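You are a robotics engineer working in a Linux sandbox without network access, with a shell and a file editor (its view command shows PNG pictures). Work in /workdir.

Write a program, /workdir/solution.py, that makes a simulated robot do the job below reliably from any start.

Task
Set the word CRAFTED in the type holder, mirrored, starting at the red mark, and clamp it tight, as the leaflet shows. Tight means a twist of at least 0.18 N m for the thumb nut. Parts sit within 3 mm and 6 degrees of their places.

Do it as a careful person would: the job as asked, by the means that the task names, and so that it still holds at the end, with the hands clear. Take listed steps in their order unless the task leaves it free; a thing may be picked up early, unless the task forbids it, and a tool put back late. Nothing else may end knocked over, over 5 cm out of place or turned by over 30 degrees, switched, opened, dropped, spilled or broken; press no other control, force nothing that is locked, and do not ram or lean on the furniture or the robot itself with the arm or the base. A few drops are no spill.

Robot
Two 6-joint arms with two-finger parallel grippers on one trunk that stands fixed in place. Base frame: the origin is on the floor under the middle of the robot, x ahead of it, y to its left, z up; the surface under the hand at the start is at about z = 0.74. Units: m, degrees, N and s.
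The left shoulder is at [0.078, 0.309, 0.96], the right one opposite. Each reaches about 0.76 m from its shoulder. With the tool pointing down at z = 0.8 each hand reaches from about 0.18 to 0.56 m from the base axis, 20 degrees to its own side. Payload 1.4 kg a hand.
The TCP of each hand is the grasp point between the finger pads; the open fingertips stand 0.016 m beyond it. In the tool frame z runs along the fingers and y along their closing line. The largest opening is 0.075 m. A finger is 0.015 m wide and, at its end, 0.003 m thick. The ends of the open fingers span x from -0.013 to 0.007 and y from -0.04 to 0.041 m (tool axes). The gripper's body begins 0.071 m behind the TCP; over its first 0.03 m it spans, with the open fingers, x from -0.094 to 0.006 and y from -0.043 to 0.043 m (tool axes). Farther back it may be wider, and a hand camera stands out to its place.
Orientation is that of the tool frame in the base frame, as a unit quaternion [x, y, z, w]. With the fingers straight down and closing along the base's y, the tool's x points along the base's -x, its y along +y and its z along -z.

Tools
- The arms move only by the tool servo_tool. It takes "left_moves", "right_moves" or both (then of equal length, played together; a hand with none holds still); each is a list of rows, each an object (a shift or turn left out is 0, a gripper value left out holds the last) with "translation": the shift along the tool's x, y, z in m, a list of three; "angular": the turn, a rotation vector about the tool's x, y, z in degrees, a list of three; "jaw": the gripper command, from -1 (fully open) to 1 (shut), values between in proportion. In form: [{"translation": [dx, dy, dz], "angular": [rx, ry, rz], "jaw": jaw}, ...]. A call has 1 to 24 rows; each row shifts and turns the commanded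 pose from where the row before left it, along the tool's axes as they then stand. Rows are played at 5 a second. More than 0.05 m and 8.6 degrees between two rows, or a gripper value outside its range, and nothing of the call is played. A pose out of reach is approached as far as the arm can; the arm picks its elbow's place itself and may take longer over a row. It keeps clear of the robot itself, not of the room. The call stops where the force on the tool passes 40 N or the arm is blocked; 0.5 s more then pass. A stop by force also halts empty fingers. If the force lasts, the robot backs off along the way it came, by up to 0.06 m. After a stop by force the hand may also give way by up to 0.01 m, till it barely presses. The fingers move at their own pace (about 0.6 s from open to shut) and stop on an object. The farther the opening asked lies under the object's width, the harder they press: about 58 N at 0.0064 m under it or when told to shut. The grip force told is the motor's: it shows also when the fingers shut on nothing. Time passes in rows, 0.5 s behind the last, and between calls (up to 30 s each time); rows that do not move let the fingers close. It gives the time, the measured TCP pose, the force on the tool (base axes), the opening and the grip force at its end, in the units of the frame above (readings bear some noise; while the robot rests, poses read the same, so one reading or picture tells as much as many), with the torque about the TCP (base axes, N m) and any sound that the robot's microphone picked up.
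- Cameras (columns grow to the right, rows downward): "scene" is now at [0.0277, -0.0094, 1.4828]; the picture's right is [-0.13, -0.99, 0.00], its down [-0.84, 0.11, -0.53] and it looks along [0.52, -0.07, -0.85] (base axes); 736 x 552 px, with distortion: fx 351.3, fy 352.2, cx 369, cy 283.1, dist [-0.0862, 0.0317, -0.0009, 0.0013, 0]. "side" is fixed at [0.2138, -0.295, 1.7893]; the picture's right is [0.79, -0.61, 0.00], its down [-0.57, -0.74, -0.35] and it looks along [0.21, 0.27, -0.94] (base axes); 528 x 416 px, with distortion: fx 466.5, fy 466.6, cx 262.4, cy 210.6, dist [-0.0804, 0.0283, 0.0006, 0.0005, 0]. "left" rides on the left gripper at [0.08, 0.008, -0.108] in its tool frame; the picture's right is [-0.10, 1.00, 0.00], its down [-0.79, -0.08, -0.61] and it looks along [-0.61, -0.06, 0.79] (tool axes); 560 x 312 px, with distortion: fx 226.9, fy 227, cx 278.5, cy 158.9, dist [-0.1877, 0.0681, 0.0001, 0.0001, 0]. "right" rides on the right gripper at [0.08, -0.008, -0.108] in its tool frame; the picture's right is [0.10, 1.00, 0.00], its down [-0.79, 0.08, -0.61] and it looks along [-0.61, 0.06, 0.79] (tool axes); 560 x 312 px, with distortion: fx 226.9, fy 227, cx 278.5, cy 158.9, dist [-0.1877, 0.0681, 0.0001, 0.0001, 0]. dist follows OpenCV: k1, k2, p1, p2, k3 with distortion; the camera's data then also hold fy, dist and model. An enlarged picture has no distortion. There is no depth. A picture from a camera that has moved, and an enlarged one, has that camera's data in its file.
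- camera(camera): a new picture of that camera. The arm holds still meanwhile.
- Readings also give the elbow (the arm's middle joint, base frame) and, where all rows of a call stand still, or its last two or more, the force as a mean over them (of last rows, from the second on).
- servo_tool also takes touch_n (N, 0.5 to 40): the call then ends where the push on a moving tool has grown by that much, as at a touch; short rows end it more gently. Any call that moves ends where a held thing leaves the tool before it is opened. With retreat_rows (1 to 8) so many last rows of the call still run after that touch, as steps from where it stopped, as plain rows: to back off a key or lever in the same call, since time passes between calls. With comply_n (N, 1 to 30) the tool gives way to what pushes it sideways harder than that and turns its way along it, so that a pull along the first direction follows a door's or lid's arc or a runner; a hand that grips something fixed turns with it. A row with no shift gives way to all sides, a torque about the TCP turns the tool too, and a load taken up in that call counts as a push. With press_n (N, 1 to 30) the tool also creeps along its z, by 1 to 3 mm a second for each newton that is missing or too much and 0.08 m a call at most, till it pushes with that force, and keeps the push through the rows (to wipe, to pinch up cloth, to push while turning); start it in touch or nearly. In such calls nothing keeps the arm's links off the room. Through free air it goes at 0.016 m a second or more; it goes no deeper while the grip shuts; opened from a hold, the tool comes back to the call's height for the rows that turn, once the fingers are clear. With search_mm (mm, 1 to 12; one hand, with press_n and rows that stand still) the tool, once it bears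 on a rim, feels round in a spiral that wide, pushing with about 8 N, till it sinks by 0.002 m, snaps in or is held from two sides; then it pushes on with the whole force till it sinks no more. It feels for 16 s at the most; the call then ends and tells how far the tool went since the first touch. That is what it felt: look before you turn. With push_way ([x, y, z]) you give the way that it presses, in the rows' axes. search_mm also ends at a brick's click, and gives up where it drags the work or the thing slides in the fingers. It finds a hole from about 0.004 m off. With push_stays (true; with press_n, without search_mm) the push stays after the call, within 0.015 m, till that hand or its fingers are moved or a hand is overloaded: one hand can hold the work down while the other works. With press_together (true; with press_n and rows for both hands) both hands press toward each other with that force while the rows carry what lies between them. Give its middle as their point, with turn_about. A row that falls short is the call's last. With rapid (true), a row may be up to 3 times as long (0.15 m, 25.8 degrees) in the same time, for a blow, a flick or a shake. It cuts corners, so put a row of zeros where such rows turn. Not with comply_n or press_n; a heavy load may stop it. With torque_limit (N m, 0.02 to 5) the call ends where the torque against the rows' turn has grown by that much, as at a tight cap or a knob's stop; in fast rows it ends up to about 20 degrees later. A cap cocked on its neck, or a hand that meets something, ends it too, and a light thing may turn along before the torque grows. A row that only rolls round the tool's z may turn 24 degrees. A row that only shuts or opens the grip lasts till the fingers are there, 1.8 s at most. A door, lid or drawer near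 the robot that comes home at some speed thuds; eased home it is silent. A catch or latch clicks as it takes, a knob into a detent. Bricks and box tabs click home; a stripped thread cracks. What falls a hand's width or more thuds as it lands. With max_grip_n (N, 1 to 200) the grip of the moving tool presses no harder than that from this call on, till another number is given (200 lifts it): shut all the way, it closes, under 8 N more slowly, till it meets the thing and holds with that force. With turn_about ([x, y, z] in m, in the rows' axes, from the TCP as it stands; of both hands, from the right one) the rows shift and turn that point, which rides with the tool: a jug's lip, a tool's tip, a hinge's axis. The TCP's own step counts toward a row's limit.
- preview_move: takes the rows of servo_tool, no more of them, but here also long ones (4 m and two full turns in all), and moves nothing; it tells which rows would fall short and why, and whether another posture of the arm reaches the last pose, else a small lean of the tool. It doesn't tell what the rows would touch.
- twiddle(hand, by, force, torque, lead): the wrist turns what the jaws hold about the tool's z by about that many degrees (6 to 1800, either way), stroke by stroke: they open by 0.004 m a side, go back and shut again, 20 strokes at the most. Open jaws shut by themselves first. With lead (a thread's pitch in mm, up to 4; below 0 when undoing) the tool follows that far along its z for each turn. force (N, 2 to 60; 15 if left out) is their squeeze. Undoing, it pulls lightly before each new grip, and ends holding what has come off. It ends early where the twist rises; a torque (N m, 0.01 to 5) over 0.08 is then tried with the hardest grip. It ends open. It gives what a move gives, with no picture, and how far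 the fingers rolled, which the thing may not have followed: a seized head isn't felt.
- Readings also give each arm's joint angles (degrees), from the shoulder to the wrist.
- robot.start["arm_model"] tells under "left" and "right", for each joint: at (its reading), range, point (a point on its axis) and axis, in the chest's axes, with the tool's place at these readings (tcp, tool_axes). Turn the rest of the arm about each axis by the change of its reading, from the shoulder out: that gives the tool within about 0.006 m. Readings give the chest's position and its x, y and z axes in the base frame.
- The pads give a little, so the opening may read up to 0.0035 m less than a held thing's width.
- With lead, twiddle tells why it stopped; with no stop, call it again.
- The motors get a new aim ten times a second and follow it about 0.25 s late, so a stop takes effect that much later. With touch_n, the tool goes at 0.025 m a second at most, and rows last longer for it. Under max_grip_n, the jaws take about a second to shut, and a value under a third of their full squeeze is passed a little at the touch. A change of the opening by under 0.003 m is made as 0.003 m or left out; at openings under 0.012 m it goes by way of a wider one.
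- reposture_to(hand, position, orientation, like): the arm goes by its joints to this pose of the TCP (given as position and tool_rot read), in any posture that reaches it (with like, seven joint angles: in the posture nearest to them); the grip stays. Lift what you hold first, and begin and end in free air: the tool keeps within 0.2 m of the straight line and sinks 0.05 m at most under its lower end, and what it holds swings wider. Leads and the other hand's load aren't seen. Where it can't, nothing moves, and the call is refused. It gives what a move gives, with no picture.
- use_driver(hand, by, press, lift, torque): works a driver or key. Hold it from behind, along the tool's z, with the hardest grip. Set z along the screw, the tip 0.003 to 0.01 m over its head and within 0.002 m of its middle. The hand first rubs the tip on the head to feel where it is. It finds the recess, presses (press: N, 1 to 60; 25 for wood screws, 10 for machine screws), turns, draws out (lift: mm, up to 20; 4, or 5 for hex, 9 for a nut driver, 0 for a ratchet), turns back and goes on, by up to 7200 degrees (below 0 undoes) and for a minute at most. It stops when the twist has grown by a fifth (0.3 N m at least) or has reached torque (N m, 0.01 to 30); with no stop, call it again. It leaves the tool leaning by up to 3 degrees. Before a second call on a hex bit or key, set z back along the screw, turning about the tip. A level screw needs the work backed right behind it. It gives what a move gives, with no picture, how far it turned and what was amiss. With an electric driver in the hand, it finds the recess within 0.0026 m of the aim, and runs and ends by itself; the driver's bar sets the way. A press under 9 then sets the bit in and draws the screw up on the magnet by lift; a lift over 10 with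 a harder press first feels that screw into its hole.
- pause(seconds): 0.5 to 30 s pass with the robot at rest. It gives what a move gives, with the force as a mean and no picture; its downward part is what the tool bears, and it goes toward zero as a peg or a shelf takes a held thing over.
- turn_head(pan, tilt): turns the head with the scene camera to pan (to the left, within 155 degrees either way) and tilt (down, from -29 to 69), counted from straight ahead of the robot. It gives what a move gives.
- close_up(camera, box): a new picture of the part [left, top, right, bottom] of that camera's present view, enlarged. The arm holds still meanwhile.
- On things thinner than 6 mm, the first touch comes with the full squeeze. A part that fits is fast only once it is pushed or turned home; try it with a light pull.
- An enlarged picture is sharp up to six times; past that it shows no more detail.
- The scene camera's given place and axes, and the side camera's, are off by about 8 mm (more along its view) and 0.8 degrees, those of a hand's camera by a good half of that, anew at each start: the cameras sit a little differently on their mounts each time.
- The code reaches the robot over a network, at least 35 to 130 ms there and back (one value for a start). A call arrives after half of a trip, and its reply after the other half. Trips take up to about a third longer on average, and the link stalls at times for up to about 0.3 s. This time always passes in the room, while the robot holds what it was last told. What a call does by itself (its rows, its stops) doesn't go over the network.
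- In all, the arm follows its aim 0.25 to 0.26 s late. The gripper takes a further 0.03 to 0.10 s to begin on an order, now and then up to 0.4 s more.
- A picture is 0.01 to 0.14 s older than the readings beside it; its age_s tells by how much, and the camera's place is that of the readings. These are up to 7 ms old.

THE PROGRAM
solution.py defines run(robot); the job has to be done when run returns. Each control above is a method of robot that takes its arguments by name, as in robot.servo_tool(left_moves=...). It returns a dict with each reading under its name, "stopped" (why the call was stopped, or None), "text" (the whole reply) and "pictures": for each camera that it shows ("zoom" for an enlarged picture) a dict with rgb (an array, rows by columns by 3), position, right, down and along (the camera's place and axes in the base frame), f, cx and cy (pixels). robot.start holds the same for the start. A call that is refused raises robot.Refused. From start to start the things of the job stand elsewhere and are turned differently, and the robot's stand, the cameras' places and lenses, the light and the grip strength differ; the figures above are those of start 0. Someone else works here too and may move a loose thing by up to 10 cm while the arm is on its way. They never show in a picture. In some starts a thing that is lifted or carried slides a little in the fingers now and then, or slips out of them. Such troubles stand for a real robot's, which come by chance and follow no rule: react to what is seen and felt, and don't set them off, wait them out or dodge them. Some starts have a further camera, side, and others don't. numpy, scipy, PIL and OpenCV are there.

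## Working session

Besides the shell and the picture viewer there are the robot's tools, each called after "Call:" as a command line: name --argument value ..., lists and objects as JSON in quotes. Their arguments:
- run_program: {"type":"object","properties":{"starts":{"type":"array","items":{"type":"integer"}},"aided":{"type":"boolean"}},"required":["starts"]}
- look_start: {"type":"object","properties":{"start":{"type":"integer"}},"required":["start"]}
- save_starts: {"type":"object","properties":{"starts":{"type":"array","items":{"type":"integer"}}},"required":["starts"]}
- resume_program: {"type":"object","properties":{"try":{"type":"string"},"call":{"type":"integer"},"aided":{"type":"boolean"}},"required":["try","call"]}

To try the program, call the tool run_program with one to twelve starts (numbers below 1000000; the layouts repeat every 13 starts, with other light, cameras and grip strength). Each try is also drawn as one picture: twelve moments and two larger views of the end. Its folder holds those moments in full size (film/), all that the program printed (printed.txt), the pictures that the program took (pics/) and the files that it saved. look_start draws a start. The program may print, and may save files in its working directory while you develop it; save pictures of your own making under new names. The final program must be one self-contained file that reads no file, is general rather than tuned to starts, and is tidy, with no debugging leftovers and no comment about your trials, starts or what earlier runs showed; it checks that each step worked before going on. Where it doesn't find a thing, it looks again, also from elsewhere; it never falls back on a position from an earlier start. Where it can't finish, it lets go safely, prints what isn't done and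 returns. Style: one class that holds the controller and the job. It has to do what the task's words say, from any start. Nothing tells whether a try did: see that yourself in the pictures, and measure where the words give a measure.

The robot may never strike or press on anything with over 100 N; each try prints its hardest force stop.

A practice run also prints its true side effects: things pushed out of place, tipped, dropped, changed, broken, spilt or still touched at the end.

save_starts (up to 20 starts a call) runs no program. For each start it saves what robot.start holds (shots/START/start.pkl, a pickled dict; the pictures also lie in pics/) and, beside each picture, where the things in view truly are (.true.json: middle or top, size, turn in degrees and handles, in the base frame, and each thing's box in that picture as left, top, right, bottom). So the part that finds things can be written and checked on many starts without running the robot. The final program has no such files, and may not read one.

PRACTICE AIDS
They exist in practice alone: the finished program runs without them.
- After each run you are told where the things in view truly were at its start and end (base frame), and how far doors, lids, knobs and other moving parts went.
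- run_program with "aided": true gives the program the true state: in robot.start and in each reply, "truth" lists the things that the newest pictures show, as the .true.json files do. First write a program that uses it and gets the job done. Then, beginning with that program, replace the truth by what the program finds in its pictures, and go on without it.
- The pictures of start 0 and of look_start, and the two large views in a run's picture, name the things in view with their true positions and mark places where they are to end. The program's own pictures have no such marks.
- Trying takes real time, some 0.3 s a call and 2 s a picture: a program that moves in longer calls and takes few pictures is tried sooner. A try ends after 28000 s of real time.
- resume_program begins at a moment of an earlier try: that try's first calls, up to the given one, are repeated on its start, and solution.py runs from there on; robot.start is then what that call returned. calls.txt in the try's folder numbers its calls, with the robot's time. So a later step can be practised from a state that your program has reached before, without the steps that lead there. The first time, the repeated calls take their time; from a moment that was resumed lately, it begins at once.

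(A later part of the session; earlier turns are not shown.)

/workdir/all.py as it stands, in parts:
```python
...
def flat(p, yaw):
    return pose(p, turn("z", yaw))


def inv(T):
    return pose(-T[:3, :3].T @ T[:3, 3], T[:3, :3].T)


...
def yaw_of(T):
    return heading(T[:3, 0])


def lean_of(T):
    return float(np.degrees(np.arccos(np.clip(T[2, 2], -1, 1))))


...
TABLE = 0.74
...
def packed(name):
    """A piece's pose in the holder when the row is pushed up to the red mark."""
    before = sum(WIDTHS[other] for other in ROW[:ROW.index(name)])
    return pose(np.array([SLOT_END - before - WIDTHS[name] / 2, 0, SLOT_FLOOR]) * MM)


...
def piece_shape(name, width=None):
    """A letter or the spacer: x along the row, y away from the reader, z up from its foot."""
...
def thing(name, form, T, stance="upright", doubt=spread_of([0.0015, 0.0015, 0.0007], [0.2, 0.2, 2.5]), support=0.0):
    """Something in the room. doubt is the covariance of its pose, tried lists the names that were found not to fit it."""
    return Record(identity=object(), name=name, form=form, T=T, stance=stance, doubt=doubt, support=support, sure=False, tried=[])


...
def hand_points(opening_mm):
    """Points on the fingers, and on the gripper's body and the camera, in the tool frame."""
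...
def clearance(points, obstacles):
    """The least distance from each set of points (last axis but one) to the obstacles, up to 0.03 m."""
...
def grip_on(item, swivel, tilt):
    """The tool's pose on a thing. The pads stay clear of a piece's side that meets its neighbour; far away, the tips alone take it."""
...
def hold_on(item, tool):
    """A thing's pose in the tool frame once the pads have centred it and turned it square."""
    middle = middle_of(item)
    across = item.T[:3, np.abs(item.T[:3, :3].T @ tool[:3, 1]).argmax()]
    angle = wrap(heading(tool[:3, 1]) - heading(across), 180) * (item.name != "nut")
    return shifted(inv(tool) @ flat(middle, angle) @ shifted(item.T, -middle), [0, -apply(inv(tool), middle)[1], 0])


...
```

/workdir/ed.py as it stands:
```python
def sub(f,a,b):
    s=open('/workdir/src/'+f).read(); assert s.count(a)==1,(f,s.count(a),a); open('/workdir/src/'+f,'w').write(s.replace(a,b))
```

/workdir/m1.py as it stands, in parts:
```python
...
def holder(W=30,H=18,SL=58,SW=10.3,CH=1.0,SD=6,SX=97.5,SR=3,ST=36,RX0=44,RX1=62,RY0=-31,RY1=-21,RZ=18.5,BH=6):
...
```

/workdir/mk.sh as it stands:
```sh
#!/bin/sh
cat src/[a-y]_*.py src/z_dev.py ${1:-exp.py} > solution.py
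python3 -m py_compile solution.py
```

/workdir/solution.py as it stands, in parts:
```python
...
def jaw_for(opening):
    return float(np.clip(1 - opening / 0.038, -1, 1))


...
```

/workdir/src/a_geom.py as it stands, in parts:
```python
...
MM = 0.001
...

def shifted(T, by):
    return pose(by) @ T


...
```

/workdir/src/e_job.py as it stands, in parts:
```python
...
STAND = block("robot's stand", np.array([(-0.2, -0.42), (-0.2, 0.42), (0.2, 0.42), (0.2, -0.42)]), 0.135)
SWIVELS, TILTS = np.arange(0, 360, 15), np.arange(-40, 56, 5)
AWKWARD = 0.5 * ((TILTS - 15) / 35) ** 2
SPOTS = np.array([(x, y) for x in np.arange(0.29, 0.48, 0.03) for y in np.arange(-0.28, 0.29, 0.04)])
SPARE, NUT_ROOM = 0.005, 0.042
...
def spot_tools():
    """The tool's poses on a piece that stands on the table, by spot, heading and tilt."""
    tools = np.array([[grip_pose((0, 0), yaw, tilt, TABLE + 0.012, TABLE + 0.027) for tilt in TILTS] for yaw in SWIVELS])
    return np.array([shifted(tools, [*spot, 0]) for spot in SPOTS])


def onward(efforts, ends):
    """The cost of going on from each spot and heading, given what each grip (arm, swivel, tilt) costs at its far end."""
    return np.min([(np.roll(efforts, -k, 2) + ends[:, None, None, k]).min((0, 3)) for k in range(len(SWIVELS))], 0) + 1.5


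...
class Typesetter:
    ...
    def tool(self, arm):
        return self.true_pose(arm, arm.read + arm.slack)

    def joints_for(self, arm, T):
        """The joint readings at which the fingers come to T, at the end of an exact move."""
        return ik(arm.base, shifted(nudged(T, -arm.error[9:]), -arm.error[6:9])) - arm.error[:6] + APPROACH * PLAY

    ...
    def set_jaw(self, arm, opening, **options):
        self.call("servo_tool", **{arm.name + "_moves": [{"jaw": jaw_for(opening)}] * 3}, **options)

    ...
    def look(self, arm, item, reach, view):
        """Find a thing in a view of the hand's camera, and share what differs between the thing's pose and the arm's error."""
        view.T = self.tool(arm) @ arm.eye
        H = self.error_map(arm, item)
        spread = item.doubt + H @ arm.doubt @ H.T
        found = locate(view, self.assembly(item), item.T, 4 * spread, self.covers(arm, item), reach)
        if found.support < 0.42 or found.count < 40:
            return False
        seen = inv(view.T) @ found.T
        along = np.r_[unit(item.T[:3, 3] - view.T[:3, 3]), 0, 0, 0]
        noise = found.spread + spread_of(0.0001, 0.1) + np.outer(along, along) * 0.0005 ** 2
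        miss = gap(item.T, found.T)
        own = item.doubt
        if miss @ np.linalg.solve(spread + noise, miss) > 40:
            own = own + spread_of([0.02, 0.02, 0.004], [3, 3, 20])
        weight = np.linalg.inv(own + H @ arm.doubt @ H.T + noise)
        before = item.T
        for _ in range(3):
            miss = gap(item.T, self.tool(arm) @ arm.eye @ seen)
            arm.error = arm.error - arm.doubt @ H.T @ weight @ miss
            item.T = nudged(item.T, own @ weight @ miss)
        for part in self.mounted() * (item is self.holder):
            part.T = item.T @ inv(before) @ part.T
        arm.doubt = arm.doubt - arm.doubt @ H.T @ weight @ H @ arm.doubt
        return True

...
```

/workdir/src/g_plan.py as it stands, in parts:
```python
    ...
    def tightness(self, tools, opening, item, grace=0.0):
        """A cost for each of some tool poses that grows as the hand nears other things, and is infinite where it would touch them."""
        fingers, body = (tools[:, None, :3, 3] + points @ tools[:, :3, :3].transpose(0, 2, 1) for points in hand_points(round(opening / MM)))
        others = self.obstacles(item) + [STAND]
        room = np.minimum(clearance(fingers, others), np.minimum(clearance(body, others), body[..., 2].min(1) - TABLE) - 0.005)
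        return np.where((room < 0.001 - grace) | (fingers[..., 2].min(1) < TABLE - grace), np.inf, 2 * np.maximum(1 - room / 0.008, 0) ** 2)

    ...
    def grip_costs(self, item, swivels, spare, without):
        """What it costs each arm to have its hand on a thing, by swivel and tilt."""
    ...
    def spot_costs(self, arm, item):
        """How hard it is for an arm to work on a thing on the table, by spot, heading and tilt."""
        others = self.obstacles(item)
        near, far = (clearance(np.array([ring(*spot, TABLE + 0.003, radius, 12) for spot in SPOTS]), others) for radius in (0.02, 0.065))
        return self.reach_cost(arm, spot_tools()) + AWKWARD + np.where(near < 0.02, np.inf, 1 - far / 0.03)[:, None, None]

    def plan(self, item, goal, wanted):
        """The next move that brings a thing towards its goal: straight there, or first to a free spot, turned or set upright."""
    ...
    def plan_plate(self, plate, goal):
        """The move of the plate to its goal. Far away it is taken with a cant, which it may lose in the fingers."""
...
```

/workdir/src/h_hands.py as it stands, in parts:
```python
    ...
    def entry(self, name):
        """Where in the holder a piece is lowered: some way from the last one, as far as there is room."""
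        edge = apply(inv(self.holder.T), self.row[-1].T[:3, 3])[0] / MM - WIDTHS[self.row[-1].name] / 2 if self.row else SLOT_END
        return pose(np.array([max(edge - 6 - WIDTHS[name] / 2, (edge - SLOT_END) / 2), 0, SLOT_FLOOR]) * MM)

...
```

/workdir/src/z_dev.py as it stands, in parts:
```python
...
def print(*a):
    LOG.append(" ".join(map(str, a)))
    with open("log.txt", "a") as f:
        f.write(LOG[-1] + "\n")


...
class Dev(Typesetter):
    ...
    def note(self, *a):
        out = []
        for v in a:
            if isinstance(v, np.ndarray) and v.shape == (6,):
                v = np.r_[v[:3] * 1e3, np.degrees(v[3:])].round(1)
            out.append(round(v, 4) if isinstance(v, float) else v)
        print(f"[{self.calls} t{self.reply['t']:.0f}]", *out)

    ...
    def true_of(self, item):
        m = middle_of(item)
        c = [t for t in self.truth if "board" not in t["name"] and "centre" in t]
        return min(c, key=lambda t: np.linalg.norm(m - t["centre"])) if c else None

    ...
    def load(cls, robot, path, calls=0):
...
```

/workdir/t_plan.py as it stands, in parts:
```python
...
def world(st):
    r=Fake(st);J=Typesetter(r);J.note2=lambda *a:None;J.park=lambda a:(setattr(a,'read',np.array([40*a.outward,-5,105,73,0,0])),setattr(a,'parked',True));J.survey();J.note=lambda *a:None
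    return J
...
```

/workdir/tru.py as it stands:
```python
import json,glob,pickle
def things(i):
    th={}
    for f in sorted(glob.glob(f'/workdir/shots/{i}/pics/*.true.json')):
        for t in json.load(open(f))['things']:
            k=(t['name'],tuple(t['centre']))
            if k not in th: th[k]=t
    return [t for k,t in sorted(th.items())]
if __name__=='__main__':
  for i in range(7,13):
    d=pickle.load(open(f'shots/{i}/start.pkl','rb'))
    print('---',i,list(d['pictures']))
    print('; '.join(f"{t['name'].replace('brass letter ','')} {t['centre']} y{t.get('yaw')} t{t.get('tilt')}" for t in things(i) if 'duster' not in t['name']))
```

View /workdir/pics/m.png

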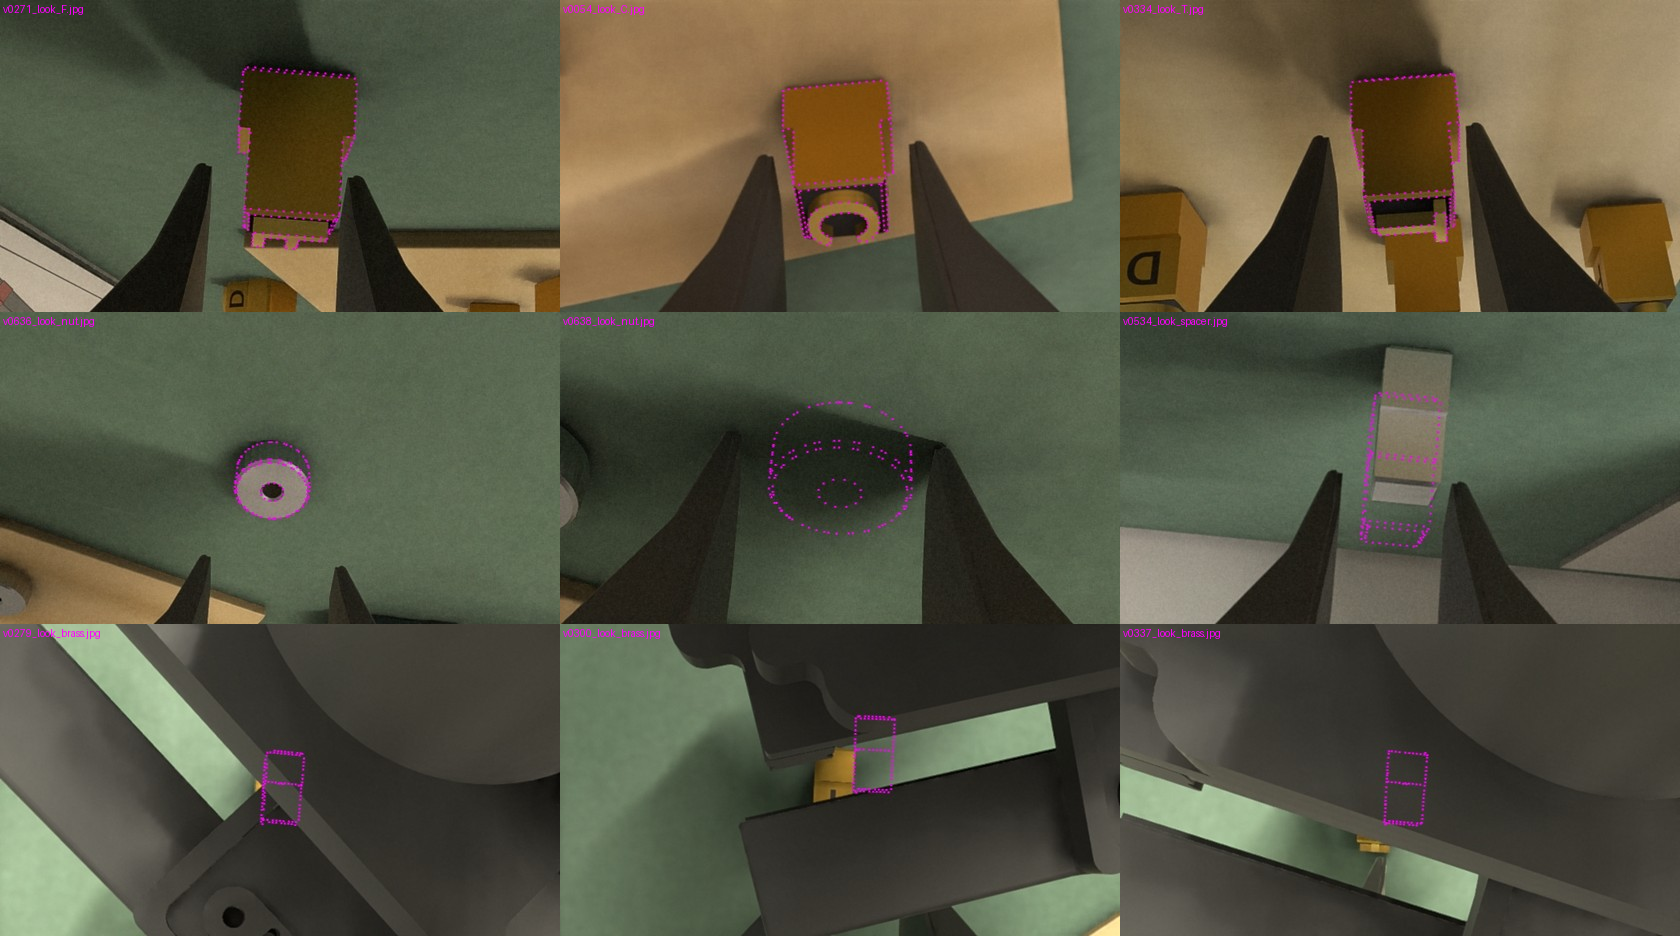

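```bash
cd /workdir; python3 - <<'E'
from ed import sub
sub('e_job.py','''[{"jaw": jaw_for(opening)}] * 3}''','''[{"jaw": jaw_for(opening)}] * 7}''')
sub('z_dev.py','''        view.T = self.tool(arm) @ arm.eye
        if self.loud''','''        view.T = self.tool(arm) @ arm.eye
        t = self.true_of(item) if item is not self.holder else None
        if t:
            last = self.__dict__.setdefault("lasts", {}).get(t["name"])
            if last and last[0] > self.calls - 14 and np.linalg.norm(np.subtract(last[1], t["centre"])) > 0.0015:
                self.note("MOVED", t["name"], (np.subtract(t["centre"], last[1]) * 1e3).round())
            self.lasts[t["name"]] = (self.calls, t["centre"])
        if self.loud''')
E
python3 -c "
import json,glob
t=json.load(open(glob.glob('shots/0/pics/*scene.true.json')[0])); t=t if isinstance(t,list) else t['things']; print([x['name'] for x in t])"; sed -i 's/J.efforts=[^;]*;//' t_plan.py; cat t_plan.py | head -30; ./mk.sh; python3 -m pyflakes solution.py 2>/dev/null | head
```

```text
['type holder', 'brass letter c', 'brass letter r', 'brass letter a', 'brass letter f', 'brass letter t', 'brass letter e', 'brass letter d', 'blank spacer', 'clamp plate', 'thumb nut', 'thumb nut', 'clamp plate board', 'yellow duster', 'brass letter p', 'brass letter g']
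from dev import *
from tru import things
from t_survey import Fake
def world(st):
    r=Fake(st);J=Typesetter(r);J.note2=lambda *a:None;J.park=lambda a:(setattr(a,'read',np.array([40*a.outward,-5,105,73,0,0])),setattr(a,'parked',True));J.survey();J.note=lambda *a:None
    return J
def show(J,item,place,out):
    for step in range(4):
        t0=time.time();m=J.plan(item,J.holder.T@place,True)
        if m is None: out.append(f'{item.name}:NONE');return
        T=item.T@m.grip; q=J.joints_for(m.arm,T); tilt=np.degrees(np.arcsin(-T[2,0]))
        sw=wrap(heading(-T[:3,0])-bearing(item))
        if m.spot is None:
            q2=J.joints_for(m.arm,J.holder.T@place@m.grip)
            out.append(f"{item.name}:{m.arm.name[0]}t{tilt:.0f}e{q[2]:.0f}/{q2[2]:.0f}");break
        out.append(f"{item.name}{'' if item.stance=='upright' else '_'+item.stance}>{m.arm.name[0]}s{sw:.0f}t{tilt:.0f}/{np.degrees(np.arcsin(-m.spot[2,0])):.0f}e{q[2]:.0f}c{m.cost:.0f}")
        T=m.spot@inv(m.grip)
        if lean_of(T)<30:
            item.T=flat([*T[:2,3],TABLE],yaw_of(T));item.stance='upright'
        else: item.T=T
    J.loose=[o for o in J.loose if o is not item]
if __name__=='__main__':
  for st in map(int,sys.argv[1:]):
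    J=world(st);out=[];t0=time.time()
    for name in ROW:
        c=[i for i in J.loose if i.name==name] or [i for i in J.loose if i.name=='brass']
        it=c[0];it.name=name;it.form=piece_shape(name)
        show(J,it,J.entry(name),out)
        J.row.append(thing(name,piece_shape(name),J.holder.T@packed(name)))
    show(J,J.plate,pose([0,0,0.025]),out); J.plate.T=J.holder.T@pose([0,0,0.02])
```

```bash
cd /workdir; python3 - <<'E'
s=open('t_plan.py').read()
s=s.replace("m=J.plan(item,J.holder.T@place,True)","m=J.plan_plate(item,J.holder.T@place) if item.name=='plate' else J.plan(item,J.holder.T@place,True)")
s=s.replace("m.spot is None","m.rest is None").replace("{np.degrees(np.arcsin(-m.spot[2,0])):.0f}e{q[2]:.0f}c{m.cost:.0f}","{np.degrees(np.arcsin(-(m.rest@inv(hold_on(item,T)))[2,0])):.0f}e{q[2]:.0f}/{J.joints_for(m.arm,m.rest@inv(hold_on(item,T)))[2]:.0f}").replace("T=m.spot@inv(m.grip)","T=m.rest")
open('t_plan.py','w').write(s)
E
time python3 t_plan.py 0 3 5 8 10 12
```

```text
0 4 C:lt40e103/45 R>ls-180t30/30e46/76 R:rt15e121/73 A:lt35e104/47 F>ls-90t35/35e47/117 F:rt15e74/65 T>ls-90t15/15e55/58 T:rt15e123/62 E:lt30e119/53 D:lt30e45/55 spacer:rt30e48/70 plate:rt15e50/67 nut:rt20e124/49 [l t20 170] nut:rt15e92/81 [r t15 180]
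3 4 C_front>ls-180t15/15e71/115 C_front>ls-180t50/-35e133/114 C:rt15e56/70 R>ls-120t55/55e29/119 R:rt20e93/70 A:rt5e91/67 F:rt35e53/73 T:rt20e49/53 E:rt30e57/70 D>ls0t30/30e46/104 D:rt15e106/61 spacer:rt10e105/55 plate:rt40e44/74 nut:rt15e85/50 [r t15 170] nut:rt15e79/69 [r t15 180]
5 5 C>ls180t15/15e57/122 C:rt15e69/77 R>ls180t30/30e46/82 R:rt15e128/76 A:rt15e97/74 F>ls0t25/25e48/124 F:rt15e108/71 T:lt45e78/42 E_side>ls180t50/-35e143/81 E>rs-90t15/15e60/120 E>rs-90t15/15e120/88 E>ls90t15/15e127/71 D>rs0t45/45e36/87 D:rt10e88/59 spacer>rs-90t50/50e49/125 spacer:rt10e101/56 plate:rt20e50/75 nut:rt15e107/50 [r t20 160] nut:rt15e89/80 [r t15 180]
8 4 C:lt40e111/47 R_side>ls0t30/30e48/121 R_side>rs-180t45/-35e107/66 R>rs0t15/15e81/135 R:rt25e134/47 A:lt35e115/47 F>ls90t20/20e48/96 F:lt-10e55/42 T:lt25e51/40 E:lt30e140/51 D:lt25e69/48 spacer:lt40e51/61 plate:rt30e48/46 nut:lt15e50/52 [l t15 170] nut:rt15e91/50 [r t15 180]
10 9 C>ls-90t15/15e66/74 C:rt15e117/86 R_head>ls90t30/30e50/105 R_head>ls90t15/15e93/91 R_head>rs-90t15/15e114/114 R_head>rs-90t15/15e114/114 A:rt5e55/83 F:rt20e55/74 T:lt45e89/45 E:rt45e45/89 D>ls-90t50/50e48/95 D:rt20e114/81 spacer:rt25e47/82 plate:rt25e48/86 nut:rt15e123/64 [r t15 180] nut:rt15e85/85 [r t15 180]
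12 4 C>ls0t15/15e63/129 C:rt15e49/67 R:lt45e54/42 A>ls-180t15/15e62/70 A:rt15e122/61 F>rs105t45/45e47/105 F:rt15e100/58 T>ls-90t15/15e55/77 T:rt15e115/55 E:lt35e87/46 D:lt40e38/57 spacer:rt20e111/50 plate:rt25e48/68 nut:rt20e108/48 [l t30 140] nut:rt15e88/70 [r t15 180]
real	0m57.530s
user	1m11.965s
sys	0m1.521s
```

```bash
cd /workdir; cat > t16.py <<'E'
from t_plan import *
J=world(5)
for name in 'CRAFT':
    it=[i for i in J.loose if i.name==name][0]; J.loose.remove(it) if False else None
    J.loose=[o for o in J.loose if o is not it]; J.row.append(thing(name,piece_shape(name),J.holder.T@packed(name)))
it=[i for i in J.loose if i.name=='brass'][0]; it.name='E'; it.form=piece_shape('E')
place=J.entry('E'); goal=J.holder.T@place
for step in range(6):
    m=J.plan(it,goal,True)
    ends=J.grip_costs(thing(it.name,it.form,goal),(0,180),0.0,it); picks=J.grip_costs(it,SWIVELS,SPARE,it)
    print(step,it.stance,it.T[:2,3].round(2),round(yaw_of(it.T)),'direct',(picks+ends).min().round(2),'ends',ends.min(2)[:,[0,12]].round(1).tolist(),'picks',picks.min(2)[:,[0,6,12,18]].round(1).tolist())
    if m.rest is None: break
    T=m.rest; print('   ->',m.arm.name,T[:2,3].round(2),round(yaw_of(T)),round(lean_of(T)))
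    it.T=flat([*T[:2,3],TABLE],yaw_of(T)); it.stance='upright'
E
python3 t16.py
```

```text
0 side [0.44 0.15] 52 direct inf ends [[0.7, inf], [1.6, 0.7]] picks [[inf, inf, 0.1, 1.6], [inf, inf, inf, inf]]
   -> left [0.29 0.16] 165 5
1 upright [0.29 0.16] 165 direct inf ends [[0.7, inf], [1.6, 0.7]] picks [[inf, 0.0, 0.3, 0.1], [0.4, inf, inf, 0.0]]
   -> right [ 0.29 -0.04] 165 0
2 upright [ 0.29 -0.04] 165 direct 2.9 ends [[0.7, inf], [1.6, 0.7]] picks [[inf, 0.0, 0.3, inf], [inf, inf, 0.3, 0.0]]
   -> right [0.29 0.08] -165 0
3 upright [0.29 0.08] -165 direct 2.9 ends [[0.7, inf], [1.6, 0.7]] picks [[inf, 0.0, 0.3, inf], [inf, inf, 0.3, 0.0]]
   -> left [ 0.32 -0.12] -150 0
4 upright [ 0.32 -0.12] -150 direct 0.88 ends [[0.7, inf], [1.6, 0.7]] picks [[0.0, 0.0, 0.1, inf], [inf, 0.0, 0.1, 0.0]]
```

```bash
cd /workdir; cat >> t16.py <<'E'
np.set_printoptions(precision=1,linewidth=220)
it.T=flat([0.29,-0.04,TABLE],165); picks=J.grip_costs(it,SWIVELS,SPARE,it)
sp=np.linalg.norm(SPOTS-[0.29,-0.04],axis=1).argmin()
print(TILTS); print(picks[1,12]); print(J.spot_costs(J.arms[1],it)[sp,23]); print(ends[1,12])
tools=np.array([grip_on(it,180,t) for t in TILTS]); print(J.tightness(tools,0.026,it))
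E
python3 t16.py | tail -5
```

```text
[-40 -35 -30 -25 -20 -15 -10  -5   0   5  10  15  20  25  30  35  40  45  50  55]
[1.5 1.  0.8 0.7 0.5 0.4 0.3 1.5 inf inf inf inf inf inf inf inf inf inf inf inf]
[1.2 1.  0.8 0.7 0.5 0.4 0.3 0.2 0.1 0.  0.  0.  0.  0.  0.1 0.2 0.3 0.4 0.5 0.7]
[inf inf inf inf inf inf inf 1.4 0.8 0.7 0.7 0.7 0.7 0.7 0.8 0.9 0.9 1.2 inf inf]
[0.  0.  0.  0.  0.  0.  0.  1.4 inf inf inf inf inf inf inf inf inf inf inf inf]
```

```bash
cd /workdir; python3 - <<'E'
from ed import sub
sub('e_job.py','''def onward(''','''@cache
def spot_penalties():
    """What those poses cost by their tilt; infinite where the hand would come near the robot's stand."""
    body = hand_points(26)[1]
    room = np.array([clearance(placed(tools, body), [STAND]) for tools in spot_tools()])
    return np.where(room < 0.012, np.inf, AWKWARD)


def onward(''')
sub('a_geom.py','''def shifted(T, by):''','''def placed(poses, points):
    """The points as each of an array of poses places them."""
    return poses[..., None, :3, 3] + points @ np.swapaxes(poses[..., :3, :3], -1, -2)


def shifted(T, by):''')
sub('g_plan.py','''(tools[:, None, :3, 3] + points @ tools[:, :3, :3].transpose(0, 2, 1) for points in hand_points(round(opening / MM)))''','''(placed(tools, points) for points in hand_points(round(opening / MM)))''')
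sub('g_plan.py','''spot_tools()) + AWKWARD + np.where''','''spot_tools()) + spot_penalties() + np.where''')
E
time python3 t_plan.py 0 3 5 7 8 9 11; ./mk.sh
```

```text
0 4 C:lt40e103/45 R>ls-180t30/30e46/88 R:rt15e117/73 A:lt35e104/47 F>ls-90t35/35e47/80 F:rt15e101/65 T>ls-90t15/15e55/101 T:rt15e80/62 E:lt30e119/53 D:lt30e45/55 spacer:rt30e48/70 plate:rt15e50/67 nut:rt20e124/49 [l t20 170] nut:rt15e92/81 [r t15 180]
3 4 C_front>ls-180t15/15e71/75 C_front>ls180t50/-35e97/92 C:rt15e82/70 R>ls-120t55/55e29/110 R:rt15e87/69 A:rt5e91/67 F:rt35e53/73 T:rt20e49/53 E:rt30e57/70 D>ls0t30/30e46/81 D:rt15e138/61 spacer:rt10e105/55 plate:rt40e44/74 nut:rt15e85/50 [r t15 170] nut:rt15e79/69 [r t15 180]
5 4 C>ls180t15/15e57/122 C:rt15e69/77 R>ls180t30/30e46/67 R:rt15e133/76 A:rt15e97/74 F>ls0t25/25e48/79 F:rt15e118/71 T:lt45e78/42 E_side>ls180t50/-35e143/58 E:lt45e62/47 D>rs0t45/45e36/116 D:rt10e116/59 spacer>rs-90t50/50e49/120 spacer:rt10e59/56 plate:rt20e50/75 nut:rt15e107/50 [r t20 160] nut:rt15e89/80 [r t15 180]
7 4 C>ls0t15/15e67/117 C:rt15e84/64 R>ls90t35/35e55/77 R:rt15e104/61 A:rt30e48/70 F>ls-180t45/45e48/94 F:rt15e91/55 T_front>ls-15t25/25e54/94 T_front>rs0t-40/45e133/137 T:rt15e95/51 E>ls-180t15/15e91/76 E:rt20e110/54 D>ls-180t50/50e49/71 D:rt20e138/50 spacer:rt35e50/65 plate:rt20e44/61 nut:rt25e113/51 [l t35 140] nut:rt15e89/67 [r t15 180]
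8 4 C:lt40e111/47 R_side>ls0t30/30e48/117 R_side>rs0t-35/45e97/77 R:rt25e78/47 A:lt35e115/47 F>ls90t20/20e48/99 F:rt35e117/53 T:lt25e51/40 E:lt30e140/51 D:lt25e69/48 spacer:lt40e51/61 plate:rt30e48/46 nut:lt15e50/52 [l t15 170] nut:rt15e91/50 [r t15 180]
9 3 C>ls90t15/15e63/86 C:rt25e90/54 R:lt35e97/48 A_front>rs-180t50/-35e68/87 A:rt30e112/52 F:lt35e48/54 T>ls-180t15/15e62/115 T:lt25e115/46 E:lt25e124/50 D:lt25e40/52 spacer:rt45e141/54 plate:rt30e55/48 nut:lt15e73/52 [l t15 180] nut:rt15e94/51 [r t15 180]
11 4 C_side>ls0t20/20e69/102 C_side>rs0t-40/45e108/115 C:rt10e116/73 R:lt30e86/45 A:rt35e55/82 F:lt35e50/67 T>ls-90t15/15e71/117 T:rt15e74/67 E:lt20e93/52 D>ls-180t40/40e46/112 D:rt15e110/62 spacer:lt30e48/76 plate:rt15e47/70 nut:rt15e115/48 [l t15 180] nut:rt15e91/77 [r t15 180]
real	1m0.583s
user	1m14.964s
sys	0m1.984s
```

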